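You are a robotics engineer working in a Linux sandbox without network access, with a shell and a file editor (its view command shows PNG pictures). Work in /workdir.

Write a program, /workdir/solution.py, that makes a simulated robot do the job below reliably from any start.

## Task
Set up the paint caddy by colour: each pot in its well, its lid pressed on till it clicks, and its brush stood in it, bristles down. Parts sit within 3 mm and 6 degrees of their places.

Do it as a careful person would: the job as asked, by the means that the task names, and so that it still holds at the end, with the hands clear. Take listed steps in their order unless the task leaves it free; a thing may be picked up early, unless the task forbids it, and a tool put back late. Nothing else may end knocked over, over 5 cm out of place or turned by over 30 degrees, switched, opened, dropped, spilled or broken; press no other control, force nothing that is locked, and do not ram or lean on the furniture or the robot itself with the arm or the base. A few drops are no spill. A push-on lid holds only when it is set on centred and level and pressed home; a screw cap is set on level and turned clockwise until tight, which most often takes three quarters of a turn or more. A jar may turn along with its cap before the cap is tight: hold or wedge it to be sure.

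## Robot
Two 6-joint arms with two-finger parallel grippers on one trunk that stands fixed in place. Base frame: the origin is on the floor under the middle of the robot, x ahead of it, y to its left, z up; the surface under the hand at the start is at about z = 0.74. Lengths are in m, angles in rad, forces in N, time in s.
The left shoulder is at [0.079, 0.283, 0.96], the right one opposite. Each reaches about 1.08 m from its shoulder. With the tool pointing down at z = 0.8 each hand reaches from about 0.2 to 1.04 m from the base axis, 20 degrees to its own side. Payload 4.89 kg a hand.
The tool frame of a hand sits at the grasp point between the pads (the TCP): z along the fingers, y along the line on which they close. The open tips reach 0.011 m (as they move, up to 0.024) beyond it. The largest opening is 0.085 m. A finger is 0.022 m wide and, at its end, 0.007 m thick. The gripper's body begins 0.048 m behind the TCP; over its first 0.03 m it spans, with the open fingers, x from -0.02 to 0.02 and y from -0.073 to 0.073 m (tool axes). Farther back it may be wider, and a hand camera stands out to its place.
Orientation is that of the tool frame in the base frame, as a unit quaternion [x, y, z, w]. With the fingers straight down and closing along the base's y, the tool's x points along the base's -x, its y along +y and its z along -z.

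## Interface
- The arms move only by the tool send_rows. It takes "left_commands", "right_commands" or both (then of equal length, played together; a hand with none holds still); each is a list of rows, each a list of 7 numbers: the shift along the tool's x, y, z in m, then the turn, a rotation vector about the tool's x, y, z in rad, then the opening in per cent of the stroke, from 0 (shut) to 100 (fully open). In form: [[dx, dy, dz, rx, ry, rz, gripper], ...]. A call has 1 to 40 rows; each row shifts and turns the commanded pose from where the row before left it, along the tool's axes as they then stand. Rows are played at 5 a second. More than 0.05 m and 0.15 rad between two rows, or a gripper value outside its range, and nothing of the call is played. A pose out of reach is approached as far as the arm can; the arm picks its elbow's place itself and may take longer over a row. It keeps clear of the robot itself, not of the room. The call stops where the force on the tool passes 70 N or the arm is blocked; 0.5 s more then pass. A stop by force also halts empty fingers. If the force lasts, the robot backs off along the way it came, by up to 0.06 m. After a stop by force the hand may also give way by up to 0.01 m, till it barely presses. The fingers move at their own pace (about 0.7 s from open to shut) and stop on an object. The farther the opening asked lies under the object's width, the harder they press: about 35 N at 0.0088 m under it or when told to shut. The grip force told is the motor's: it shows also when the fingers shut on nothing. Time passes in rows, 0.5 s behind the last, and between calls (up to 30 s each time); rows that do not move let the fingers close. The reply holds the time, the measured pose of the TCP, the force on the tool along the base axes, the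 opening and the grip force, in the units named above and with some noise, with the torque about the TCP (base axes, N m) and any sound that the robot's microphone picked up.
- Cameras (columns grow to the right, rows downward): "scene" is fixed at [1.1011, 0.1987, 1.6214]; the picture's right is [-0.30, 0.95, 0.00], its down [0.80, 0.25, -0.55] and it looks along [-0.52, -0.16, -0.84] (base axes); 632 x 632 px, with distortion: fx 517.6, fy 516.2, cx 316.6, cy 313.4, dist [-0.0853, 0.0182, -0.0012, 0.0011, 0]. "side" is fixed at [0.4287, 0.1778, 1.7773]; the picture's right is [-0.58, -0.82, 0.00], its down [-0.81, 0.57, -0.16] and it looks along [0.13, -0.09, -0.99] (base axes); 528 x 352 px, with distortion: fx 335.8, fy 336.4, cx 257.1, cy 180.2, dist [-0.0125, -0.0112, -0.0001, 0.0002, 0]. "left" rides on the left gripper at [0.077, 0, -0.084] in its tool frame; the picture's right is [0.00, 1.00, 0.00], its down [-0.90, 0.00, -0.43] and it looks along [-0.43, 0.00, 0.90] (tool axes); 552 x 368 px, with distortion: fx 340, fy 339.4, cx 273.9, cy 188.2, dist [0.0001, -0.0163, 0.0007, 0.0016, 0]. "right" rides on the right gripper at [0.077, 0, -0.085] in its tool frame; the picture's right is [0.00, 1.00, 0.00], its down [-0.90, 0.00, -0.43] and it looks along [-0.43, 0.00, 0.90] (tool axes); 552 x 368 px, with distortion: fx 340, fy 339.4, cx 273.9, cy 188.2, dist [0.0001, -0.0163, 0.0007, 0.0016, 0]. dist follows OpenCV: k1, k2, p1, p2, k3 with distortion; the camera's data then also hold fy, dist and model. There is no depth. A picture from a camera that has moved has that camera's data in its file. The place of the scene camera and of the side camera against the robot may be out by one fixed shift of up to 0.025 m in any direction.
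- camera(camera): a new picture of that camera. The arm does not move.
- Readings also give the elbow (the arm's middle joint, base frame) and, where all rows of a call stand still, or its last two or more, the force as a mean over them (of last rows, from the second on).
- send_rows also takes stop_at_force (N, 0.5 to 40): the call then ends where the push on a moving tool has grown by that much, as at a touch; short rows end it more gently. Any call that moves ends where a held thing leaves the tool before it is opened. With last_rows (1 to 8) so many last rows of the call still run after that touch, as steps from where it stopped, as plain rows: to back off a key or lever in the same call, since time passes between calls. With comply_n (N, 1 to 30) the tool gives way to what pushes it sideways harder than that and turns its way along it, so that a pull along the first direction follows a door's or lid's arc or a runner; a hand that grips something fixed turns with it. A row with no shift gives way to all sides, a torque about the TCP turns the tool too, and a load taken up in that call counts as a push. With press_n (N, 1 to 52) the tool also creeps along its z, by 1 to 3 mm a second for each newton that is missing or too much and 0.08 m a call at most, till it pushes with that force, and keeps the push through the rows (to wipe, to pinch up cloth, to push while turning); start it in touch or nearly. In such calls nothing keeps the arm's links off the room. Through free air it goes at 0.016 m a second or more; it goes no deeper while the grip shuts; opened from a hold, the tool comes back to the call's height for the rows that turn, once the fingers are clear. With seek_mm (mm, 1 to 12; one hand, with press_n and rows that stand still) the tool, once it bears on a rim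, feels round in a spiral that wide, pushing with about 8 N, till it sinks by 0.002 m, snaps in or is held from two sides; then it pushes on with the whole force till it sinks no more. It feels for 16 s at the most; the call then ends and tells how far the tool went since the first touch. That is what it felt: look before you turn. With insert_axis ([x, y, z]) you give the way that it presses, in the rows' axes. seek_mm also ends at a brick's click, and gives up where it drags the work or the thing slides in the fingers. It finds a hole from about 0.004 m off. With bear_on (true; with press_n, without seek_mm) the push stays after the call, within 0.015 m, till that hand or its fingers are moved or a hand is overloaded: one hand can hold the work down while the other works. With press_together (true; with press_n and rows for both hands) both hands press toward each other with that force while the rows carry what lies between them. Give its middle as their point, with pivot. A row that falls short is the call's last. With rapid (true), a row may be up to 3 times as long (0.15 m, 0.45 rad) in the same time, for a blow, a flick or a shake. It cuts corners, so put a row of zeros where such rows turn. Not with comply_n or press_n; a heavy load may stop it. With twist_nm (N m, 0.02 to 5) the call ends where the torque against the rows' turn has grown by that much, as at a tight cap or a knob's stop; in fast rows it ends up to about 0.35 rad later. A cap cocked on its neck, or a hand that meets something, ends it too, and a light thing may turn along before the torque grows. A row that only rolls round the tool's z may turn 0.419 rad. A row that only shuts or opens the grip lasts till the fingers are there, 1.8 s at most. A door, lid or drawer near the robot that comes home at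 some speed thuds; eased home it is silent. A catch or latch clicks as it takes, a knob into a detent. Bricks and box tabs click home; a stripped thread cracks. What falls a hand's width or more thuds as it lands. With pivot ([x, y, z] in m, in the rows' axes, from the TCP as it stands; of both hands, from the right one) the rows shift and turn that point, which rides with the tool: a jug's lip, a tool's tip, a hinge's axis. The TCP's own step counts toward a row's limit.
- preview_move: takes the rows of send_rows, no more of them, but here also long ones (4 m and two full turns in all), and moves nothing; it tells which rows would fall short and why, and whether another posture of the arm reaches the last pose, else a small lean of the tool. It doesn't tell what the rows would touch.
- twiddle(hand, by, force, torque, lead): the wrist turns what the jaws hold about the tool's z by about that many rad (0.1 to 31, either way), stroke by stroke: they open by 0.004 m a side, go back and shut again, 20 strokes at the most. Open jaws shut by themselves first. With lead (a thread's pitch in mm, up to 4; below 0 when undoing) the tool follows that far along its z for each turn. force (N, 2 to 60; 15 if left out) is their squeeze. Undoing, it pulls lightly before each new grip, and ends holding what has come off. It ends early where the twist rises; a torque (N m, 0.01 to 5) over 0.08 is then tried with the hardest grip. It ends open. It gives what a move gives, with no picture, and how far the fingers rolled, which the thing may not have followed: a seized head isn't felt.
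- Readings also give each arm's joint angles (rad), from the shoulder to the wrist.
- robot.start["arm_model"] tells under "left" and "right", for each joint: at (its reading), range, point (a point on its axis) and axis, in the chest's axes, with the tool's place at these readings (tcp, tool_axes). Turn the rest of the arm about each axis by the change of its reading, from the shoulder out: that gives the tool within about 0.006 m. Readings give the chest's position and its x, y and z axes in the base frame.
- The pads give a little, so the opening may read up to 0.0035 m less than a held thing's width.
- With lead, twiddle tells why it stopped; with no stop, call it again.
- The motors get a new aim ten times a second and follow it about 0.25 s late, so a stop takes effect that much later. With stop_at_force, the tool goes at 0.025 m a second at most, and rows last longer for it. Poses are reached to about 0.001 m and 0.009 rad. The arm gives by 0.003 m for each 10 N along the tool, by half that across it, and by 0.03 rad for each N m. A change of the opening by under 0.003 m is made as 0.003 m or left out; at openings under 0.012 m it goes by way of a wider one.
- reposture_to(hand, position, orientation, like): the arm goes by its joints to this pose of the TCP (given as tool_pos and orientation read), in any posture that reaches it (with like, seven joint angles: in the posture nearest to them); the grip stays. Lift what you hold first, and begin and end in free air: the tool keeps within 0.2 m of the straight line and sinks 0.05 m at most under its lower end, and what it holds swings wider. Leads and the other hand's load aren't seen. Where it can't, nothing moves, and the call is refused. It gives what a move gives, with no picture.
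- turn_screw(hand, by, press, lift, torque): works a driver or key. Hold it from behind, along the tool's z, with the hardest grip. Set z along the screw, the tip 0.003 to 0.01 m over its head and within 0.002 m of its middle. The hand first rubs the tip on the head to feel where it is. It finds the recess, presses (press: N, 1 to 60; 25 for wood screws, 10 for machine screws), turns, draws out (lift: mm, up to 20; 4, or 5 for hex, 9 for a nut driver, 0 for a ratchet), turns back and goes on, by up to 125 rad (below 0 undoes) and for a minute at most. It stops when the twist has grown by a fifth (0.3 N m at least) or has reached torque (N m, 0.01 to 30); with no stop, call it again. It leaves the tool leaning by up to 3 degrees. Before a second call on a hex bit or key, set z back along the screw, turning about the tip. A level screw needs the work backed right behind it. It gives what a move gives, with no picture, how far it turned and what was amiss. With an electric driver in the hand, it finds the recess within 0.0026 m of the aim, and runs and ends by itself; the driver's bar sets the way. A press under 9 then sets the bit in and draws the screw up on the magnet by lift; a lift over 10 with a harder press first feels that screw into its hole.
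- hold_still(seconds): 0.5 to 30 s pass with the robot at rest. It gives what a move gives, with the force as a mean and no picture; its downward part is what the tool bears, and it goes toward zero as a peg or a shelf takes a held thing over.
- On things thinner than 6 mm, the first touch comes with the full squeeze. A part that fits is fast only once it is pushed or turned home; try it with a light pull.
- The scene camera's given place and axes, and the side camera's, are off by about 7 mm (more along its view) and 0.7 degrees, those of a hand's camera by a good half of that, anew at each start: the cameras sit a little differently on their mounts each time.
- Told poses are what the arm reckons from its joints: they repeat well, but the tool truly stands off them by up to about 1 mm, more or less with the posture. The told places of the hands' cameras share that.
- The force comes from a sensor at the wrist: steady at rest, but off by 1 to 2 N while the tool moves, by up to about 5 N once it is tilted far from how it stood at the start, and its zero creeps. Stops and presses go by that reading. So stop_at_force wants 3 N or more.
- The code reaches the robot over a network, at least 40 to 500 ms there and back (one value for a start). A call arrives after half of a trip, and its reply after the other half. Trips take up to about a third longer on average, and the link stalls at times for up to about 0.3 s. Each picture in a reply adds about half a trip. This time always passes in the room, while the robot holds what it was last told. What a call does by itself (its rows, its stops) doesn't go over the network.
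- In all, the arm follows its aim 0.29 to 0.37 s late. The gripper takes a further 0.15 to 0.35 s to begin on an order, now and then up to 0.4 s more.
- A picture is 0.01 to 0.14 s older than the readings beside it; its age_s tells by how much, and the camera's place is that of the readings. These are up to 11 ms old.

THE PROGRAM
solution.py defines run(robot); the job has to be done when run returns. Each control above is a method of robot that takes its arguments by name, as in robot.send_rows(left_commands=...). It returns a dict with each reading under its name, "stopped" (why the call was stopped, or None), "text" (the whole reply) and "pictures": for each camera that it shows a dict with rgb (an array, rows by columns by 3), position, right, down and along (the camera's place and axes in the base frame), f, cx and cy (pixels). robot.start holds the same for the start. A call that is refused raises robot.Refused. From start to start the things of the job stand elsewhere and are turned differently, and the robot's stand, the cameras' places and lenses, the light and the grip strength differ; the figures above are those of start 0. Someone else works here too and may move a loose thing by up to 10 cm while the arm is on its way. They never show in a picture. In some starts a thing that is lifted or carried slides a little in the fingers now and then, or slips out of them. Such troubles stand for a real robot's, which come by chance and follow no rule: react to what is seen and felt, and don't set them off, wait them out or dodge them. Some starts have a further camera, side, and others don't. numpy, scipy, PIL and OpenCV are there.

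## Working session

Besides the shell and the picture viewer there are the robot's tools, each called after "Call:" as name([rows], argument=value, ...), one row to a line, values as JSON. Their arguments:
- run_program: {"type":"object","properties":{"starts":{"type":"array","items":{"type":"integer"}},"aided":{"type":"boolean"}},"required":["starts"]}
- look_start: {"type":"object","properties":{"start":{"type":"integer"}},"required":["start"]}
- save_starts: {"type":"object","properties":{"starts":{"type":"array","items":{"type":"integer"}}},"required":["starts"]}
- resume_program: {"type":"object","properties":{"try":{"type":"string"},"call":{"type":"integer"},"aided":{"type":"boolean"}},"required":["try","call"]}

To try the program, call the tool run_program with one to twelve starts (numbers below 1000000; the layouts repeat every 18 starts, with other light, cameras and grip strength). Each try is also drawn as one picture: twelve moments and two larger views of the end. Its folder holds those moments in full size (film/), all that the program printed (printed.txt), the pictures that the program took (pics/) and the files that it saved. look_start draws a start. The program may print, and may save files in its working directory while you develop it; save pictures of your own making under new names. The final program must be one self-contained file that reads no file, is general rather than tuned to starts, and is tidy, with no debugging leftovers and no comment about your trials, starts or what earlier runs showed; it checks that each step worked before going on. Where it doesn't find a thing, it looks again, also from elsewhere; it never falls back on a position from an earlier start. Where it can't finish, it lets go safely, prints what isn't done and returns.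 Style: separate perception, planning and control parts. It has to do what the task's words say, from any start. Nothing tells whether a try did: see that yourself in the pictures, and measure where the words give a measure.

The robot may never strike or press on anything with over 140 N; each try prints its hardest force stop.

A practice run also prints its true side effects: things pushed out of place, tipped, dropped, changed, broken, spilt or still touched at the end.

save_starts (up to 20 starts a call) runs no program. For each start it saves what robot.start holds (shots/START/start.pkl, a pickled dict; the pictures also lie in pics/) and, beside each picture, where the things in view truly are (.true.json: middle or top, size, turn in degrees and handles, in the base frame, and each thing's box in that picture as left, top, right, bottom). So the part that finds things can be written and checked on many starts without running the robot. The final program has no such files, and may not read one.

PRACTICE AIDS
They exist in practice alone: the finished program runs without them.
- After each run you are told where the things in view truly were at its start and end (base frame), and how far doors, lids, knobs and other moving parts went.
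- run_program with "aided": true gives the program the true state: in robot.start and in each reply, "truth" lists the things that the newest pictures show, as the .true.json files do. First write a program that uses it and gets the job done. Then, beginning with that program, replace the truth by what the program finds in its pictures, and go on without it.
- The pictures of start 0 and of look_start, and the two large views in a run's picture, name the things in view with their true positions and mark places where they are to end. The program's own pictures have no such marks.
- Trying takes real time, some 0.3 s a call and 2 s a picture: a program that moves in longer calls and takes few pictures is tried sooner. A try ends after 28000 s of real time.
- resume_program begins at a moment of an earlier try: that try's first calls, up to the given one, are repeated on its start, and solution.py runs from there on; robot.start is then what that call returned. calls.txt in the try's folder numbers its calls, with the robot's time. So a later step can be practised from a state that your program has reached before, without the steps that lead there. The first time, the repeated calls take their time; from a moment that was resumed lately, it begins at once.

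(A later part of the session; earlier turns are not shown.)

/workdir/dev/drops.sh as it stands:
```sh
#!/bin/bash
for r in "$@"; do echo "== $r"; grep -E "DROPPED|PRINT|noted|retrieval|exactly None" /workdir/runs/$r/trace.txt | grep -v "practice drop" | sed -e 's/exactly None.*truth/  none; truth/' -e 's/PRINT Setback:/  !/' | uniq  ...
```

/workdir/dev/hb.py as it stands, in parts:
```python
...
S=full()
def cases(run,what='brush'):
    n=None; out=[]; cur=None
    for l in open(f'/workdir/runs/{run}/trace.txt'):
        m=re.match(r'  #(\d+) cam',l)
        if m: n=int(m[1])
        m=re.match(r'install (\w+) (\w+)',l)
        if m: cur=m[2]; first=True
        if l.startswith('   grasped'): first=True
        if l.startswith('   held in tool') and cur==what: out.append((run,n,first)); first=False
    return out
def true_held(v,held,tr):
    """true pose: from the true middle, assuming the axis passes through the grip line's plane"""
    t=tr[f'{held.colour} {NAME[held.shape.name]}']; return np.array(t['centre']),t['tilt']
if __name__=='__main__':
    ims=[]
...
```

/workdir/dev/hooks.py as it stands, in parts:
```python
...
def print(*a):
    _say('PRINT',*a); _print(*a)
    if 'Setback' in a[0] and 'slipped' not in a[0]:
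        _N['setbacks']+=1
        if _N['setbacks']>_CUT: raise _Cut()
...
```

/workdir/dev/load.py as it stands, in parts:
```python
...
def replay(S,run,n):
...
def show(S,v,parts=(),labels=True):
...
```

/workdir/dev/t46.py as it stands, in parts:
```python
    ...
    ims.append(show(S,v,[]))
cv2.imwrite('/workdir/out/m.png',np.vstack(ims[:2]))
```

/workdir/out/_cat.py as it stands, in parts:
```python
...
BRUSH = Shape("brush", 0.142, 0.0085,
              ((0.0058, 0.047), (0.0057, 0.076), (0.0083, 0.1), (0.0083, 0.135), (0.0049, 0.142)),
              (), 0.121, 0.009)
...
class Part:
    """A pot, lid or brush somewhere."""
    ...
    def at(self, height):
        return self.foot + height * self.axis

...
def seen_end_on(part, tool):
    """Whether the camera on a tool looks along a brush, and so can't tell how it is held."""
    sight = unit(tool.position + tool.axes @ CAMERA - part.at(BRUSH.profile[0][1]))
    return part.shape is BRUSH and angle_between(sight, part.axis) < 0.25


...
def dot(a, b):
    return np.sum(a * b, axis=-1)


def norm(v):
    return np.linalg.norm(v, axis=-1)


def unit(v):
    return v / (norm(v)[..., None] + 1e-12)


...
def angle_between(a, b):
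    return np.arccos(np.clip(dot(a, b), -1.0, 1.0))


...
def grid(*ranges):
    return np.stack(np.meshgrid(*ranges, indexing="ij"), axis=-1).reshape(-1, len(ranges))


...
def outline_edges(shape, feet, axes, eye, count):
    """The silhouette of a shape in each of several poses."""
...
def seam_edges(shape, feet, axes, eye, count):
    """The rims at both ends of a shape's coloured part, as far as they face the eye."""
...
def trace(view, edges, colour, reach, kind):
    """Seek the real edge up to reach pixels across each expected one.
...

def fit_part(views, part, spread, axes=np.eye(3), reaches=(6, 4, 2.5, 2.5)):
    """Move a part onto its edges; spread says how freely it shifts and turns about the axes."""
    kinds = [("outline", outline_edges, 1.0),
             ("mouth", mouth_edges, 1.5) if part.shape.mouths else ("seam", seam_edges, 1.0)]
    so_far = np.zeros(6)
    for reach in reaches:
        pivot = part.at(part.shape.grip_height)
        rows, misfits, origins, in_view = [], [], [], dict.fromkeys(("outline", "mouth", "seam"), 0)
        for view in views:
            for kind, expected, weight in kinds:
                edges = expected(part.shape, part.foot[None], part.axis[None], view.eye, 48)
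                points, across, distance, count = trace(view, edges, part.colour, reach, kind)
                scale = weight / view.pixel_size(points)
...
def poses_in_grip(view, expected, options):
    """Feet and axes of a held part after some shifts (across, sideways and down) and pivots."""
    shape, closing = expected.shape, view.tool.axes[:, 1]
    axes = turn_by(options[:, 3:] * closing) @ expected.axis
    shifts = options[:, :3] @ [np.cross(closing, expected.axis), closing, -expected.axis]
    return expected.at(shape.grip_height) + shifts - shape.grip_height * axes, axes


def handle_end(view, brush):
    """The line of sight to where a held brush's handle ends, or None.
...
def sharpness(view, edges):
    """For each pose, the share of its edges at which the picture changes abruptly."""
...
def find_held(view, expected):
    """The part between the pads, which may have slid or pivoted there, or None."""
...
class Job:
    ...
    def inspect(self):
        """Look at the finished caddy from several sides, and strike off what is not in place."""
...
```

```bash
cd /workdir/dev; cat > hb6.py <<'E'
from hb import *
import os, pickle, ast
def cases2(run):
    n=None; out=[]; cur=None; sl=0
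    for l in open(f'/workdir/runs/{run}/trace.txt'):
        m=re.match(r'  #(\d+) cam',l)
        if m: n=int(m[1])
        m=re.match(r'install (\w+) (\w+)',l)
        if m: cur=m[2]
        if l.startswith('   grasped'): first=True; sl=int(l.split()[-1])
        if l.startswith('   held in tool') and cur=='brush': out.append([run,n,first,sl,None]); first=False
        m=re.match(r'   goal .* err (\[.*\])',l)
        if m and cur=='brush': out[-1][4]=np.array(ast.literal_eval(m[1]))
    return out
def dataset():
    f='/workdir/out/hb6.pkl'
    return [c for r in sorted(os.listdir('/workdir/runs')) if r>='018' and os.path.exists(f'/workdir/runs/{r}/trace.txt') for c in cases2(r) if c[2] and c[4] is not None]
if __name__=='__main__':
    for run,n,first,sl,g in dataset():
        v,held,tr=replay(S,run,n); c,tilt=true_held(v,held,tr)
        f=S.find_held(v,held)
        side=v.tool.axes[:,1]; M=np.array([np.cross(side,[0,0,1]),side,[0,0,1]])
        e0=M@((held.middle-c)*1e3); e1=f and M@((f.middle-c)*1e3)
        if S.norm(e0)>3.5 or sl>20: print(run,n,'sl',sl,'lid',(M@g).round(1)[:2],'exp',e0.round(1),round(np.degrees(held.tilt),1),'found',f and (e1.round(1),round(np.degrees(f.tilt),1)),'true',tilt)
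E
time python hb6.py | sed 's/np.float64//g; s/array//g'
```

```text
018_start36 514 sl 0 lid [-0.9 -0.5] exp [-5.3 -0.2  0.1] 0.1 found (([-2.5, -0.5,  1.1]), (3.3)) true 3
018_start37 530 sl 0 lid [-1.3  0.5] exp [-3.7  0.2  0.4] 0.2 found (([-1.2,  0.5,  0.9]), (2.9)) true 3
018_start38 551 sl 44 lid [-0.6  0.2] exp [ 1.8 -1.6  1.7] 0.2 found None true 1
018_start41 1382 sl 44 lid [1.2 1.1] exp [-0.2  0.8  3.5] 0.1 found None true 1
018_start44 422 sl 17 lid [ 0.5 -0.6] exp [-4.1  0.4 -0.4] 0.4 found (([ 0.3, -0.1, -0.1]), (3.4)) true 3
018_start46 446 sl 26 lid [1.2 0.6] exp [-1.3 -0.2 -0.6] 0.2 found (([1.1, 0.3, 0.5]), (0.3)) true 1
018_start46 472 sl 26 lid [2.1 0.7] exp [ 2.  -1.  -0.1] 0.3 found (([1. , 0.6, 1.5]), (0.3)) true 0
019_start48 453 sl 17 lid [ 1.  -1.9] exp [-3.3 -1.2 -0.3] 0.1 found (([ 0.9, -2.4,  0.3]), (4.4)) true 4
019_start49 497 sl 0 lid [-0.5 -0.5] exp [-5.3  0.3  0. ] 0.2 found (([-1.8, -0.6,  0.7]), (3.2)) true 2
019_start50 383 sl 40 lid [ 0.7 -1.2] exp [4.3 0.7 0.7] 0.2 found (([ 1.4, -1.6,  0.4]), (2.2)) true 0
019_start50 409 sl 26 lid [ 1.5 -1.3] exp [0.1 0.3 0.5] 0.3 found (([ 2. , -1.3, -0.2]), (0.2)) true 1
019_start50 435 sl 34 lid [ 1.  -1.2] exp [ 2.2  0.6 -0.5] 0.3 found (([ 2.2, -1.3, -0.8]), (0.5)) true 1
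019_start51 440 sl 0 lid [-0.5 -0.4] exp [-4.9  0.  -0.2] 0.1 found (([-2.1, -0.1,  1. ]), (3.4)) true 3
019_start51 468 sl 9 lid [-1.  -0.8] exp [-5.7 -0.3 -0. ] 0.3 found (([-1.9, -1. ,  1.1]), (4.1)) true 3
019_start53 376 sl 0 lid [-0.2  0.1] exp [ 3.3 -0.1 -1.3] 0.1 found (([-0.3,  0.6, -0.1]), (2.1)) true 2
019_start53 432 sl 9 lid [-0.1  0.5] exp [-4.3  0.  -0.4] 0.1 found (([0. , 0.8, 0.1]), (3.6)) true 3
019_start53 457 sl 0 lid [0.1 1. ] exp [-3.6  0.5  0.3] 0.2 found (([-0.9,  0.9,  1.2]), (3.1)) true 3
019_start53 481 sl 0 lid [-0.1  0.7] exp [-3.9  0.4  0.2] 0.3 found (([-0.3,  1. ,  0.6]), (3.0)) true 3
019_start54 527 sl 0 lid [-0.4  1.3] exp [-4.3 -0.1  0.3] 0.3 found (([-0.5,  1. ,  0.8]), (2.8)) true 2
019_start55 502 sl 0 lid [-1.1 -1.8] exp [-3.9 -0.6 -0. ] 0.2 found (([-1.5, -2.4, -0.7]), (3.0)) true 3
019_start56 435 sl 26 lid [ 0.6 -2.2] exp [-0.6 -0.1  1.8] 0.5 found (([ 0.6, -1.8,  0.7]), (0.6)) true 1
019_start56 488 sl 17 lid [ 0.3 -2.4] exp [-3.7 -0.7 -0.1] 0.4 found (([ 1.4, -2.3, -0.6]), (3.5)) true 3
019_start57 410 sl 9 lid [-0.3  0.2] exp [-5.7  0.   0.3] 0.1 found (([-0.7,  0.5, -0. ]), (3.1)) true 3
019_start57 435 sl 0 lid [-0.6  0.2] exp [-4.7 -0.9  0.6] 0.5 found (([-1.5,  0.2,  1.3]), (2.5)) true 2
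019_start58 421 sl 0 lid [0.4 1. ] exp [-4.2  0.1  0.1] 0.3 found (([-0.5,  1.4,  1. ]), (4.3)) true 4
019_start58 499 sl 0 lid [0.4 0.8] exp [-5.4  0.4  0.1] 0.1 found (([-0.5,  1.7,  1.2]), (3.1)) true 3
020_start60 600 sl 38 lid [-0.9 -1.3] exp [ 0.4 -1.1  0.7] 0.2 found (([-0.1, -1.9, -0.2]), (1.0)) true 1
020_start61 620 sl 37 lid [ 1.8 -0.6] exp [ 0.3 -0.6 -0.3] 0.4 found (([ 1.9, -0.2,  0.1]), (2.2)) true 1
020_start61 673 sl 0 lid [-1.2 -0.6] exp [-4.8 -0.4 -0. ] 0.3 found (([-1.8, -1. ,  0.6]), (2.8)) true 2
020_start61 747 sl 37 lid [-1.4 -2. ] exp [-0.3 -1.5  1.4] 0.4 found (([-0.7, -1.2,  0.1]), (1.2)) true 1
020_start62 495 sl 42 lid [ 0.1 -1.4] exp [-1.3  0.1 -1.7] 0.0 found (([ 1.3, -1. ,  0.1]), (2.4)) true 3
020_start62 670 sl 37 lid [0.1 1.3] exp [ 1.7 -0.5 -1. ] 0.1 found (([-0.2,  0.8, -0. ]), (2.8)) true 0
020_start63 476 sl 38 lid [1.8 1.5] exp [1.8 0.9 0.5] 0.3 found (([2.1, 1.2, 0.4]), (1.7)) true 1
020_start63 614 sl 39 lid [ 0.5 -0.3] exp [0.7 0.3 0.3] 0.1 found (([ 1.8, -0.8, -0.1]), (0.3)) true 1
020_start64 567 sl 26 lid [1.1 0.4] exp [ 1.8  0.4 -0.3] 0.4 found (([ 2.1,  0.6, -1.3]), (0.9)) true 2
020_start64 653 sl 36 lid [ 1.7 -0.1] exp [ 1.4 -0.5 -0.8] 0.2 found (([ 1.6,  0.7, -0.5]), (2.6)) true 1
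020_start65 417 sl 38 lid [3.  0.5] exp [1.7 1.7 1.1] 0.3 found (([-5.5, -0.1,  8.7]), (5.1)) true 1
020_start65 584 sl 37 lid [-0.7  0.1] exp [0.7 0.9 1.1] 0.3 found (([1.5, 0.5, 0.1]), (1.2)) true 1
020_start65 662 sl 44 lid [2.5 0.5] exp [ 2.1 -0.8  2.6] 0.3 found (([2.7, 0. , 0.2]), (0.5)) true 1
020_start66 508 sl 9 lid [-1.6 -0.1] exp [-5.7  0.2  0.1] 0.1 found (([-1.3,  0.1,  1. ]), (3.5)) true 3
020_start66 533 sl 17 lid [-1.1 -0.4] exp [-6.  -0.3  0.4] 0.2 found (([-1.4, -0.4,  0.7]), (4.0)) true 3
020_start67 579 sl 38 lid [0.1 0.3] exp [ 0.8  0.2 -0.6] 0.3 found (([ 0. ,  0.4, -0.1]), (0.3)) true 0
real	0m29.117s
user	0m43.007s
sys	0m1.842s
```

```bash
cd /workdir/dev; cat > hb7.py <<'E'
from hb6 import *
import inspect
src=inspect.getsource(S.fit_part).replace("reaches=(6, 4, 2.5, 2.5)):","reaches=(6, 4, 2.5, 2.5), so=None):").replace("so_far = np.zeros(6)","so_far = np.zeros(6) if so is None else so.copy()").replace("def fit_part","def fit2")
exec(src,S.__dict__)
def coarse(view,expected,W,wo):
    sight=S.handle_end(view,expected)
    if sight is None or S.seen_end_on(expected,view.tool): return None
    options=S.grid((-0.005, 0, 0.005), np.arange(-0.003, 0.0031, 0.0006),np.arange(-0.016, 0.0301, 0.0005), np.arange(-0.6, 0.601, 0.01))
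    feet,axes=S.poses_in_grip(view,expected,options)
    radius,height=S.BRUSH.profile[0]
    ends=feet+height*axes+radius*S.unit(np.cross(axes,np.cross(view.eye-feet,axes)))
    fitting=np.abs(S.dot(ends-view.eye,np.cross(sight,view.tool.axes[:,1])))<0.0004
    feet,axes=feet[fitting],axes[fitting]
    score=S.sharpness(view,S.seam_edges(S.BRUSH,feet,axes,view.eye,48))
    best=np.argmax(score-S.norm(options[fitting]*W))
    return S.replace(expected,foot=feet[best],axis=axes[best]),score[best],options[fitting][best]
D=[]
for run,n,first,sl,g in dataset():
    v,held,tr=replay(S,run,n); c,tilt=true_held(v,held,tr)
    D.append((run,n,sl,g,v,held,c,tilt))
for W in ((25,30,8,.3),(60,30,15,1.0)):
  C=[coarse(d[4],d[5],W,0) for d in D]
  print(W,'across used',[(d[0],d[1],c[2].round(4).tolist(),round(c[1],2)) for d,c in zip(D,C) if c and (c[2][0] or c[1]<.7)])
  for sa,sp in ((.003,.2),(.0002,.2),(.0002,.006),(.0001,.003),(.0002,.002),(.0001,.0015),(.0001,.001)):
    R=[]
    for (run,n,sl,g,v,held,c,tilt),co in zip(D,C):
        if co is None: continue
        b=co[0]; ax=v.tool.axes
        so=np.r_[ax.T@(b.at(.121)-held.at(.121)),ax.T@np.cross(held.axis,b.axis)]*[1,0,0,0,1,0]
        A=np.column_stack([np.cross(ax[:,1],held.axis),ax[:,1],held.axis])
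        so=np.r_[A.T@(b.at(.121)-held.at(.121)),A.T@np.cross(held.axis,b.axis)]*[1,0,0,0,1,0]
        f=S.fit2([v],b,(sa,.003,.01,.003,sp,1e-6),A,(3,2.5),so).part
        side=ax[:,1]; M=np.array([np.cross(side,[0,0,1]),side,[0,0,1]])
        e=M@((f.middle-c)*1e3-g*[1,1,0])
        R.append((sl,e[0],e[1],np.degrees(f.tilt)-tilt,tilt))
    R=np.array(R); s=''
    for name,sel in (('normal',R[:,0]<20),('leaning',(R[:,0]<20)&(R[:,4]>1)),('slant',R[:,0]>30)):
        r=R[sel]; s+=f' | {name} n{len(r)} x {r[:,1].mean():.2f}±{r[:,1].std():.2f} tilt {r[:,3].mean():.2f} rms {np.sqrt((r[:,3]**2).mean()):.2f} max {abs(r[:,3]).max():.1f}'
    print(sa,sp,s)
E
time python hb7.py | sed 's/np.float64//g; s/array//g'
```

```text
(25, 30, 8, 0.3) across used [('018_start43', 415, [-0.005, -0.0018, -0.003, -0.02], (0.99)), ('019_start54', 429, [-0.005, 0.0012, -0.0035, 0.01], (0.93)), ('019_start57', 435, [0.005, 0.0006, 0.0035, -0.03], (0.87))]
0.003 0.2  | normal n132 x -0.19±0.61 tilt -0.04 rms 0.54 max 1.2 | leaning n38 x -0.45±0.64 tilt 0.29 rms 0.58 max 1.2 | slant n14 x 0.07±2.41 tilt 0.66 rms 1.60 max 4.8
0.0002 0.2  | normal n132 x -0.00±0.93 tilt 0.17 rms 0.66 max 1.7 | leaning n38 x -0.58±0.86 tilt 0.62 rms 0.83 max 1.5 | slant n14 x 0.36±2.39 tilt 0.42 rms 1.82 max 6.4
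0.0002 0.006  | normal n132 x -0.31±1.46 tilt -0.28 rms 0.87 max 3.7 | leaning n38 x -1.65±1.78 tilt -0.77 rms 1.38 max 3.7 | slant n14 x 0.81±0.90 tilt -0.25 rms 0.63 max 1.0
0.0001 0.003  | normal n132 x -0.60±2.14 tilt -0.81 rms 1.32 max 3.9 | leaning n38 x -2.75±2.47 tilt -2.24 rms 2.34 max 3.9 | slant n14 x 0.47±1.23 tilt -0.59 rms 0.98 max 2.9
0.0002 0.002  | normal n132 x -0.64±2.15 tilt -0.91 rms 1.37 max 3.9 | leaning n38 x -2.84±2.49 tilt -2.31 rms 2.40 max 3.9 | slant n14 x 0.48±1.19 tilt -0.65 rms 0.98 max 2.9
0.0001 0.0015  | normal n132 x -0.58±2.28 tilt -0.94 rms 1.39 max 3.9 | leaning n38 x -2.82±2.58 tilt -2.33 rms 2.42 max 3.9 | slant n14 x 0.46±1.35 tilt -0.69 rms 0.99 max 2.9
0.0001 0.001  | normal n132 x -0.57±2.31 tilt -0.96 rms 1.39 max 4.0 | leaning n38 x -2.83±2.59 tilt -2.34 rms 2.43 max 4.0 | slant n14 x 0.45±1.35 tilt -0.69 rms 1.00 max 2.9
(60, 30, 15, 1.0) across used []
0.003 0.2  | normal n132 x -0.19±0.61 tilt -0.04 rms 0.54 max 1.2 | leaning n38 x -0.45±0.64 tilt 0.29 rms 0.58 max 1.2 | slant n14 x 0.07±2.41 tilt 0.66 rms 1.59 max 4.8
0.0002 0.2  | normal n132 x -0.00±0.93 tilt 0.17 rms 0.66 max 1.7 | leaning n38 x -0.58±0.86 tilt 0.62 rms 0.83 max 1.5 | slant n14 x 0.36±2.39 tilt 0.41 rms 1.82 max 6.4
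0.0002 0.006  | normal n132 x -0.30±1.46 tilt -0.27 rms 0.87 max 3.7 | leaning n38 x -1.64±1.78 tilt -0.76 rms 1.37 max 3.7 | slant n14 x 0.81±0.90 tilt -0.25 rms 0.63 max 1.0
0.0001 0.003  | normal n132 x -0.60±2.14 tilt -0.81 rms 1.32 max 3.9 | leaning n38 x -2.75±2.47 tilt -2.24 rms 2.34 max 3.9 | slant n14 x 0.47±1.23 tilt -0.59 rms 0.98 max 2.9
0.0002 0.002  | normal n132 x -0.64±2.15 tilt -0.91 rms 1.37 max 3.9 | leaning n38 x -2.84±2.48 tilt -2.31 rms 2.40 max 3.9 | slant n14 x 0.48±1.19 tilt -0.65 rms 0.99 max 2.9
0.0001 0.0015  | normal n132 x -0.58±2.28 tilt -0.94 rms 1.39 max 3.9 | leaning n38 x -2.82±2.58 tilt -2.33 rms 2.42 max 3.9 | slant n14 x 0.46±1.35 tilt -0.69 rms 0.99 max 2.9
0.0001 0.001  | normal n132 x -0.57±2.31 tilt -0.96 rms 1.39 max 4.0 | leaning n38 x -2.83±2.59 tilt -2.34 rms 2.43 max 4.0 | slant n14 x 0.45±1.35 tilt -0.69 rms 1.00 max 2.9
real	1m1.772s
user	1m28.239s
sys	0m5.013s
```

```bash
cd /workdir/dev; python - <<'E'
s=open('hb7.py').read()
s=s[:s.index("for W in")]+'''
D=[d for d in D if d[2]>15]
C=[coarse(d[4],d[5],(25,30,8,.3),0) for d in D]
for mode in ('coarse','expaxis'):
  for sa,sp in ((.003,.2),(.0002,.006),(.0002,.01),(.0001,.006),(.0004,.006),(.003,1e-6)):
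    R=[]
    for (run,n,sl,g,v,held,c,tilt),co in zip(D,C):
        if co is None: continue
        b=co[0]; ax=v.tool.axes
        A=np.column_stack([np.cross(ax[:,1],held.axis),ax[:,1],held.axis])
        if mode=='expaxis': b=S.replace(held,foot=b.at(.121)-.121*held.axis)
        f=S.fit2([v],b,(sa,.003,.01,.003,sp,1e-6),A,(3,2.5) if mode=='coarse' else (4,3,2.5)).part
        side=ax[:,1]; M=np.array([np.cross(side,[0,0,1]),side,[0,0,1]])
        e=M@((f.middle-c)*1e3-g*[1,1,0])
        R.append((sl,e[0],e[1],np.degrees(f.tilt)-tilt,tilt,S.angle_between(S.unit(v.eye-held.at(.047)),held.axis)))
    R=np.array(R); s=''
    for name,sel in (('17',R[:,0]<20),('26',(R[:,0]>20)&(R[:,0]<30)),('slant',R[:,0]>30)):
        r=R[sel]; s+=f' | {name} n{len(r)} x {r[:,1].mean():.2f}±{r[:,1].std():.2f} tilt rms {np.sqrt((r[:,3]**2).mean()):.2f} max {abs(r[:,3]).max():.1f}'
    print(mode,sa,sp,s)
print(R[np.argsort(R[:,0])][:,[0,5]].round(2).T)
'''
open('hb8.py','w').write(s)
E
python hb8.py
```

```text
coarse 0.003 0.2  | 17 n20 x -0.03±0.55 tilt rms 0.58 max 1.0 | 26 n5 x 0.04±0.66 tilt rms 0.73 max 1.2 | slant n14 x 0.08±2.38 tilt rms 1.67 max 5.2
coarse 0.0002 0.006  | 17 n20 x -0.24±0.73 tilt rms 0.71 max 1.5 | 26 n5 x -0.42±0.64 tilt rms 0.70 max 1.5 | slant n14 x 0.36±2.39 tilt rms 1.81 max 6.4
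coarse 0.0002 0.01  | 17 n20 x -0.24±0.73 tilt rms 0.71 max 1.5 | 26 n5 x -0.41±0.64 tilt rms 0.70 max 1.5 | slant n14 x 0.36±2.39 tilt rms 1.82 max 6.4
coarse 0.0001 0.006  | 17 n20 x -0.24±0.75 tilt rms 0.72 max 1.5 | 26 n5 x -0.42±0.65 tilt rms 0.73 max 1.5 | slant n14 x 0.36±2.39 tilt rms 1.82 max 6.4
coarse 0.0004 0.006  | 17 n20 x -0.24±0.68 tilt rms 0.70 max 1.5 | 26 n5 x -0.41±0.62 tilt rms 0.65 max 1.4 | slant n14 x 0.35±2.39 tilt rms 1.80 max 6.3
coarse 0.003 1e-06  | 17 n20 x -0.46±0.79 tilt rms 0.78 max 1.6 | 26 n5 x -0.65±0.70 tilt rms 0.78 max 1.5 | slant n14 x 0.34±2.41 tilt rms 1.81 max 6.3
expaxis 0.003 0.2  | 17 n20 x -0.62±1.72 tilt rms 0.63 max 1.1 | 26 n5 x 0.05±0.67 tilt rms 0.73 max 1.1 | slant n14 x 0.32±0.99 tilt rms 1.18 max 2.5
expaxis 0.0002 0.006  | 17 n20 x -0.92±1.71 tilt rms 1.34 max 3.8 | 26 n5 x -0.39±0.63 tilt rms 0.70 max 1.5 | slant n14 x 0.66±1.03 tilt rms 0.95 max 2.8
expaxis 0.0002 0.01  | 17 n20 x -0.87±1.63 tilt rms 1.25 max 3.8 | 26 n5 x -0.40±0.63 tilt rms 0.70 max 1.5 | slant n14 x 0.66±1.05 tilt rms 0.91 max 2.5
expaxis 0.0001 0.006  | 17 n20 x -0.95±1.75 tilt rms 1.38 max 3.8 | 26 n5 x -0.44±0.66 tilt rms 0.72 max 1.5 | slant n14 x 0.63±1.07 tilt rms 1.00 max 2.9
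expaxis 0.0004 0.006  | 17 n20 x -0.91±1.68 tilt rms 1.35 max 3.8 | 26 n5 x -0.25±0.56 tilt rms 0.67 max 1.4 | slant n14 x 0.71±0.98 tilt rms 0.92 max 2.8
expaxis 0.003 1e-06  | 17 n20 x -0.85±1.76 tilt rms 1.45 max 3.9 | 26 n5 x 0.10±0.51 tilt rms 0.83 max 1.5 | slant n14 x 0.76±1.22 tilt rms 1.00 max 2.9
[[17.   17.   17.   17.   17.   17.   17.   17.   17.   17.   17.   17.
  17.   17.   17.   17.   17.   17.   17.   17.   26.   26.   26.   26.
  26.   34.   36.   37.   37.   37.   37.   38.   38.   38.   38.   39.
  40.   42.   44.  ]
 [ 0.61  0.61  0.62  0.64  0.59  0.58  0.62  0.59  0.62  0.66  0.61  0.56
   0.59  0.63  0.59  0.6   0.6   0.55  0.61  0.65  0.69  0.69  0.65  0.69
   0.69  0.8   0.83  0.88  0.89  0.89  0.89  0.89  0.9   0.9   0.87  0.91
   0.89  0.92  0.99]]
```

```bash
cd /workdir/dev; python - <<'E'
s=open('hb7.py').read()
s=s[:s.index("for W in")].replace("    best=np.argmax(score-","    score2=S.sharpness(view,S.outline_edges(S.BRUSH,feet,axes,view.eye,48)) if wo else 0\n    best=np.argmax(score+wo*score2-")+'''
for W,wo in (((25,30,8,.3),0),((25,30,8,.3),.5),((25,30,8,.3),1),((25,30,8,1.5),0),((25,30,8,1.5),1)):
    R=[]; t=time.time()
    for (run,n,sl,g,v,held,c,tilt) in D:
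        co=coarse(v,held,W,wo)
        if co is None: continue
        b=co[0]; ax=v.tool.axes
        if n==417: print('   ',co[1:], end=' ')
        f=S.fit_part([v],b,S.IN_GRIP,ax,(3,2.5)).part
        side=ax[:,1]; M=np.array([np.cross(side,[0,0,1]),side,[0,0,1]])
        e=M@((f.middle-c)*1e3-g*[1,1,0])
        R.append((sl,e[0],e[1],np.degrees(f.tilt)-tilt,tilt,co[1]))
    R=np.array(R); s=''
    for name,sel in (('normal',R[:,0]<30),('slant',R[:,0]>30)):
        r=R[sel]; s+=f' | {name} n{len(r)} x {r[:,1].mean():.2f}±{r[:,1].std():.2f} y±{r[:,2].std():.2f} tilt rms {np.sqrt((r[:,3]**2).mean()):.2f} max {abs(r[:,3]).max():.1f} minscore {r[:,5].min():.2f}'
    print(W,wo,s,round((time.time()-t)/len(D),2))
'''
open('hb8.py','w').write(s)
E
python hb8.py
```

```text
    (np.float64(0.9606189046587262), array([ 0.    , -0.0024, -0.007 ,  0.13  ])) (25, 30, 8, 0.3) 0  | normal n137 x -0.18±0.62 y±0.43 tilt rms 0.55 max 1.2 minscore 0.74 | slant n14 x -0.02±2.46 y±0.49 tilt rms 1.58 max 4.1 minscore 0.96 0.17
    (np.float64(0.9606189046587262), array([ 0.    , -0.0024, -0.007 ,  0.13  ])) (25, 30, 8, 0.3) 0.5  | normal n137 x -0.18±0.62 y±0.43 tilt rms 0.55 max 1.2 minscore 0.72 | slant n14 x -0.71±2.77 y±0.50 tilt rms 1.66 max 4.1 minscore 0.93 0.47
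    (np.float64(0.9606189046587262), array([ 0.    , -0.0024, -0.007 ,  0.13  ])) (25, 30, 8, 0.3) 1  | normal n137 x -0.17±0.63 y±0.43 tilt rms 0.55 max 1.2 minscore 0.72 | slant n14 x -0.70±2.78 y±0.50 tilt rms 1.66 max 4.1 minscore 0.93 0.48
    (np.float64(0.8492521558489118), array([ 0.    , -0.0024,  0.0005, -0.02  ])) (25, 30, 8, 1.5) 0  | normal n137 x -0.18±0.62 y±0.43 tilt rms 0.55 max 1.3 minscore 0.77 | slant n14 x 0.54±0.74 y±0.53 tilt rms 1.18 max 2.8 minscore 0.85 0.17
    (np.float64(0.7956242561340332), array([ 0.    , -0.0012,  0.0005, -0.02  ])) (25, 30, 8, 1.5) 1  | normal n137 x -0.17±0.63 y±0.43 tilt rms 0.55 max 1.2 minscore 0.67 | slant n14 x 0.03±1.66 y±0.45 tilt rms 1.12 max 2.8 minscore 0.80 0.53
```

```bash
cd /workdir/dev; sed -i 's/-S.norm(options\[fitting\]\*W))/-0.3*np.tanh(S.norm(options[fitting]*W)))/; s/^for W,wo in .*/for W,wo in (((200,100,30,10),0),((200,50,30,8),0)):/' hb8.py; python hb8.py; python - <<'E'
from hb6 import *
# later measures (after catches): compare old and new prior
import hb8
E
```

```text
    (np.float64(0.8507635934012276), array([ 0.00000000e+00, -3.00000000e-03,  1.38777878e-17, -1.00000000e-02])) (200, 100, 30, 10) 0  | normal n137 x -0.18±0.62 y±0.43 tilt rms 0.55 max 1.2 minscore 0.74 | slant n14 x 0.48±0.86 y±0.54 tilt rms 1.19 max 2.8 minscore 0.85 0.19
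    (np.float64(0.8507635934012276), array([ 0.00000000e+00, -3.00000000e-03,  1.38777878e-17, -1.00000000e-02])) (200, 50, 30, 8) 0  | normal n137 x -0.18±0.62 y±0.43 tilt rms 0.55 max 1.2 minscore 0.74 | slant n14 x 0.48±0.86 y±0.54 tilt rms 1.19 max 2.8 minscore 0.85 0.19
    (np.float64(0.8507635934012276), array([ 0.00000000e+00, -3.00000000e-03,  1.38777878e-17, -1.00000000e-02])) (200, 100, 30, 10) 0  | normal n137 x -0.18±0.62 y±0.43 tilt rms 0.55 max 1.2 minscore 0.74 | slant n14 x 0.48±0.86 y±0.54 tilt rms 1.19 max 2.8 minscore 0.85 0.19
    (np.float64(0.8507635934012276), array([ 0.00000000e+00, -3.00000000e-03,  1.38777878e-17, -1.00000000e-02])) (200, 50, 30, 8) 0  | normal n137 x -0.18±0.62 y±0.43 tilt rms 0.55 max 1.2 minscore 0.74 | slant n14 x 0.48±0.86 y±0.54 tilt rms 1.19 max 2.8 minscore 0.85 0.19
```

```bash
cd /workdir/dev; grep -n -A14 "^retrieve yellow pot" ../runs/020_start64/trace.txt | cut -c1-170 | head -50; for r in 020_start60 020_start67 019_start51 019_start52 019_start56 020_start66; do echo $r; grep -B3 -A22 "no longer between\|fingers' way" ../runs/$r/trace.txt | grep -E "cam|PRINT|exactly|FORCE|force on" | head -8 | cut -c1-150| grep -v "cam" ; grep -B12 "no longer between\|fingers' way" ../runs/$r/trace.txt | grep -E "grip |retrieval| cam" | cut -c1-150; done
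```

```text
167:retrieve yellow pot
168-   retrieval left lean 39 slant 48 then ([0.838, 0.44, 0.768], 0)
169-  #133 t210 l n20 d46.7 g100  pos [0.8144, 0.2521, 0.8595] F [-1.0, 0.7, 1.3] w 0.0853 0.0 
170-  #134 t210 l n1 d25.8 g100  pos [0.8134, 0.253, 0.8339] F [-0.8, 0.4, 1.9] w 0.0853 0.0 
171-  #135 t212 l n1 d0.0 g79  pos [0.8136, 0.2531, 0.8339] F [-0.3, 0.6, 1.5] w 0.0673 0.0 
172-  #136 t214 l n2 d53.6 g79 {'stop_at_force': 5} pos [0.8142, 0.2523, 0.7808] F [-0.4, 0.4, 1.4] w 0.0673 0.0 
173-  #137 t216 l n1 d6.5 g79 {'stop_at_force': 5} pos [0.8147, 0.2517, 0.7778] F [-0.5, 0.4, 1.7] w 0.0673 0.0 stopped in row 1 (left hand): FORCE
174-PRINT Setback: the yellow pot or something else is in the fingers' way.
175-  #138 t217 l n2 d50.0 g79  pos [0.8147, 0.2518, 0.8278] F [-0.4, 0.8, 1.4] w 0.0673 0.1 
176-search yellow pot
177-  #139 t217 l n1 d44.0 g79  pos [0.8141, 0.2524, 0.8721] F [0.1, 0.4, 1.1] w 0.0673 0.0 
178-  #140 t221 l n16 d27.8 g79  pos [0.8333, 0.2774, 0.8725] F [0.5, -0.4, -0.8] w 0.0673 0.0 
179-  #141 t223 l n1 d0.0 g100  pos [0.8331, 0.2772, 0.8725] F [0.5, -0.3, -0.4] w 0.0853 0.0 
180-  #142 cam left
181-  #143 t224 l n4 d155.8 g100  pos [0.8335, 0.278, 1.0277] F [0.0, -0.2, -0.4] w 0.0853 0.0 
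--
193:retrieve yellow pot
194-   retrieval left lean 39 slant 49 then ([0.838, 0.44, 0.768], 0)
195-  #152 t245 l n20 d53.4 g100  pos [0.8141, 0.2515, 0.8508] F [-1.2, 0.5, 1.7] w 0.0853 0.1 
196-  #153 t246 l n1 d18.0 g100  pos [0.8144, 0.2522, 0.8328] F [-0.6, 0.0, 1.6] w 0.0853 0.1 
197-  #154 t247 l n1 d0.0 g79  pos [0.8145, 0.2523, 0.8326] F [-0.7, 0.0, 1.7] w 0.0673 0.0 
198-  #155 t250 l n2 d52.7 g79 {'stop_at_force': 5} pos [0.8143, 0.252, 0.78] F [-0.8, 0.7, 1.7] w 0.0673 0.2 
199-  #156 t251 l n1 d6.1 g79 {'stop_at_force': 5} pos [0.8148, 0.2523, 0.7759] F [-0.8, -0.4, 5.0] w 0.0676 0.7 
200-  #157 cam left
201-PRINT Setback: the yellow pot is no longer between the fingers.
202-  #158 t252 l n2 d50.0 g79  pos [0.8146, 0.2524, 0.824] F [-0.5, 0.7, 0.5] w 0.0673 0.0 
203-search yellow pot
204-  #159 t254 l n2 d47.5 g79  pos [0.8139, 0.2524, 0.8723] F [-0.6, 0.5, 1.4] w 0.0673 0.1 
205-  #160 t257 l n16 d27.9 g79  pos [0.8337, 0.2777, 0.8707] F [-0.1, -0.4, -0.7] w 0.0673 0.0 
206-  #161 t259 l n1 d0.0 g100  pos [0.8335, 0.2775, 0.8708] F [0.0, -0.7, -0.4] w 0.0853 0.0 
207-  #162 cam left
--
220:retrieve yellow pot
221-   retrieval left lean 39 slant 48 then ([0.838, 0.44, 0.768], 0)
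222-  #172 t281 l n17 d48.7 g100  pos [0.814, 0.2521, 0.8567] F [-0.7, 1.0, 1.1] w 0.0853 0.1 
223-  #173 t282 l n1 d23.0 g100  pos [0.8145, 0.253, 0.8336] F [-0.8, 0.7, 1.1] w 0.0853 0.1 
224-  #174 t283 l n1 d0.0 g79  pos [0.8146, 0.2531, 0.8334] F [-0.5, 0.4, 1.2] w 0.0673 0.0 
225-  #175 t286 l n2 d53.0 g79 {'stop_at_force': 5} pos [0.8142, 0.2524, 0.7808] F [-0.3, 0.5, 1.5] w 0.0673 0.1 
226-  #176 t287 l n1 d6.4 g79 {'stop_at_force': 5} pos [0.8143, 0.252, 0.7757] F [-0.2, -0.1, 3.8] w 0.0673 0.9 
227-  #177 cam left
228-PRINT Setback: the yellow pot is no longer between the fingers.
229-  #178 t288 l n2 d50.0 g79  pos [0.8135, 0.2521, 0.8245] F [-0.5, 0.8, 0.6] w 0.0673 0.0 
230-search yellow pot
231-  #179 t289 l n2 d47.4 g79  pos [0.8132, 0.2518, 0.8722] F [-0.5, 0.7, 1.1] w 0.0673 0.0 
232-  #180 t293 l n16 d28.7 g79  pos [0.8333, 0.2779, 0.8721] F [0.0, -0.4, -0.8] w 0.0673 0.0 
233-  #181 t294 l n1 d0.0 g100  pos [0.8332, 0.2779, 0.872] F [0.2, -0.5, -0.4] w 0.0853 0.0 
234-  #182 cam left
--
247:retrieve yellow pot
248-   retrieval left lean 39 slant 48 then ([0.838, 0.44, 0.768], 0)
020_start60
PRINT Setback: the yellow pot is no longer between the fingers.
   exactly None truth ([0.866, 0.323, 0.767], 'tilt', 0, 'yaw', -70.0)
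  #96 cam left
   grip left lean 0 roll 0.03 gap 35.1 err [1.0, 1.1, 0.5] true_tilt 0
  #101 cam left
020_start67
PRINT Setback: the yellow pot is no longer between the fingers.
   exactly yellow pot truth ([0.884, -0.034, 0.765], 'tilt', 90, 'yaw', 83.0)
   retrieval left lean 37 slant 139 then ([0.706, 0.24, 0.765], 90)
  #133 cam left
019_start51
PRINT Setback: the blue pot is no longer between the fingers.
   exactly None truth ([0.611, -0.334, 0.767], 'tilt', 0, 'yaw', -104.0)
  #130 cam right
   grip right lean 0 roll -0.02 gap 32.9 err [-1.2, -1.3, 0.5] true_tilt 0
  #135 cam right
019_start52
PRINT Setback: the blue pot is no longer between the fingers.
   exactly None truth ([0.497, -0.188, 0.767], 'tilt', 0, 'yaw', -108.0)
  #71 cam left
   grip left lean 0 roll 0.0 gap 51.0 err [-0.7, 0.3, 0.5] true_tilt 0
  #76 cam left
019_start56
PRINT Setback: the blue pot is no longer between the fingers.
   exactly None truth ([0.658, -0.317, 0.767], 'tilt', 0, 'yaw', 170.0)
  #79 cam right
   grip right lean 14 roll -0.07 gap 64.6 err [1.5, -1.2, 0.5] true_tilt 0
  #84 cam right
020_start66
  #289 t440 l n1 d37.9 g87 {'stop_at_force': 5} pos [0.7089, 0.4579, 0.7764] F [-0.2, -1.8, 2.2] w 0.0749 0.1 stopped in row 1 (left hand): FORCE
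PRINT Setback: the green lid or something else is in the fingers' way.
   exactly None truth ([0.713, 0.526, 0.751], 'tilt', 0, 'yaw', -155.0)
  #283 cam left
  #287 cam left
   grip left lean 0 roll -0.0 gap 77.0 err [0.9, -0.0, 0.0] true_tilt 0
```

```bash
cd /workdir/dev; cat > t48.py <<'E'
from hb import *
ims=[]
for run,n,c in (('020_start64',150,'yellow'),('020_start64',157,'yellow'),('020_start67',133,'yellow')):
    try: v,held,tr=replay(S,run,n)
    except Exception as e: print(e); continue
    print({k:(t['centre'],t['tilt'],t['yaw']) for k,t in tr.items() if 'pot' in k})
    t=tr[f'{c} paint pot']
    ax=S.unit(np.array([-1,.04,0.])) if '64' in run else S.unit(np.array([np.sin(np.radians(83)),-np.cos(np.radians(83)),0]))
    p=S.Part(S.POT,c,np.array(t['centre'])-.0275*ax,ax)
    s=S.fit_part([v],p,S.RESTING,reaches=(12,8,4,2.5)); print(s.outline,s.mouth,(s.part.middle-p.middle)*1e3,S.angle_between(s.part.axis,ax))
    ims.append(show(S,v,[s.part]))
cv2.imwrite('/workdir/out/m.png',np.vstack(ims))
E
grep -n "cam" ../runs/020_start64/trace.txt | sed -n 28,40p | tr '\n' ' '; python t48.py; ./drops.sh 020_start67 | head -12
```

```text
124:  #102 cam left 139:  #111 cam left 142:  #114 cam left 145:  #117 cam left 148:  #120 cam left 154:  #123 cam left 157:  #126 cam left 160:  #129 cam left 163:  #132 cam left 180:  #142 cam left 183:  #145 cam left 186:  #148 cam left 189:  #151 cam left list index out of range
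{'red paint pot': ([0.807, 0.121, 0.773], 0, 95.0), 'yellow paint pot': ([0.828, 0.251, 0.765], 90, -92.0), 'blue paint pot': ([0.646, -0.166, 0.767], 0, 176.0), 'orange paint pot': ([0.775, 0.247, 0.767], 0, -23.0), 'green paint pot': ([0.73, 0.367, 0.767], 0, -124.0)}
0.06557377049180328 0.22916666666666666 [-1.67302101 -0.57589032  2.66274257] 0.1566754301133083
{'red paint pot': ([0.565, 0.023, 0.767], 0, 132.0), 'yellow paint pot': ([0.884, -0.034, 0.765], 90, 83.0), 'blue paint pot': ([0.738, -0.165, 0.773], 0, 8.0), 'orange paint pot': ([0.624, 0.137, 0.767], 0, -75.0), 'green paint pot': ([0.793, 0.37, 0.767], 0, -20.0)}
0.9027777777777778 0.0 [ 2.74524542e+00  1.40127755e+00 -5.67684781e-04] 0.013070377643193522
== 020_start67
   DROPPED yellow pot near [ 0.778 -0.072  0.799]
   noted yellow pot [ 0.871 -0.031  0.786] [-0.07 -0.01 -1.  ] astray err [-13.3, 2.8, 20.7] true_tilt 90
   retrieval left lean 37 slant 139 then ([0.706, 0.24, 0.765], 90)
  ! the yellow pot is no longer between the fingers.
   noted yellow pot [ 0.884 -0.033  0.764] [ 0.99 -0.12  0.03] astray err [0.0, 0.6, -0.6] true_tilt 90
   retrieval left lean 19 slant 107 then ([0.706, 0.24, 0.765], 90)
   noted yellow pot [0.702 0.247 0.765] [ 0.97  0.25 -0.  ] astray err [-0.9, 0.2, -0.3] true_tilt 90
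   retrieval left lean 39 slant 51 then ([0.706, 0.24, 0.768], 0)
   noted yellow pot [0.681 0.238 0.768] [-0. -0.  1.] loose err [-0.8, 0.2, 0.9] true_tilt 0
   DROPPED blue lid near [0.815 0.142 0.829]
   noted blue lid [0.813 0.131 0.751] [-0.   -0.01  1.  ] loose err [-0.6, 0.5, 0.4] true_tilt 0
```

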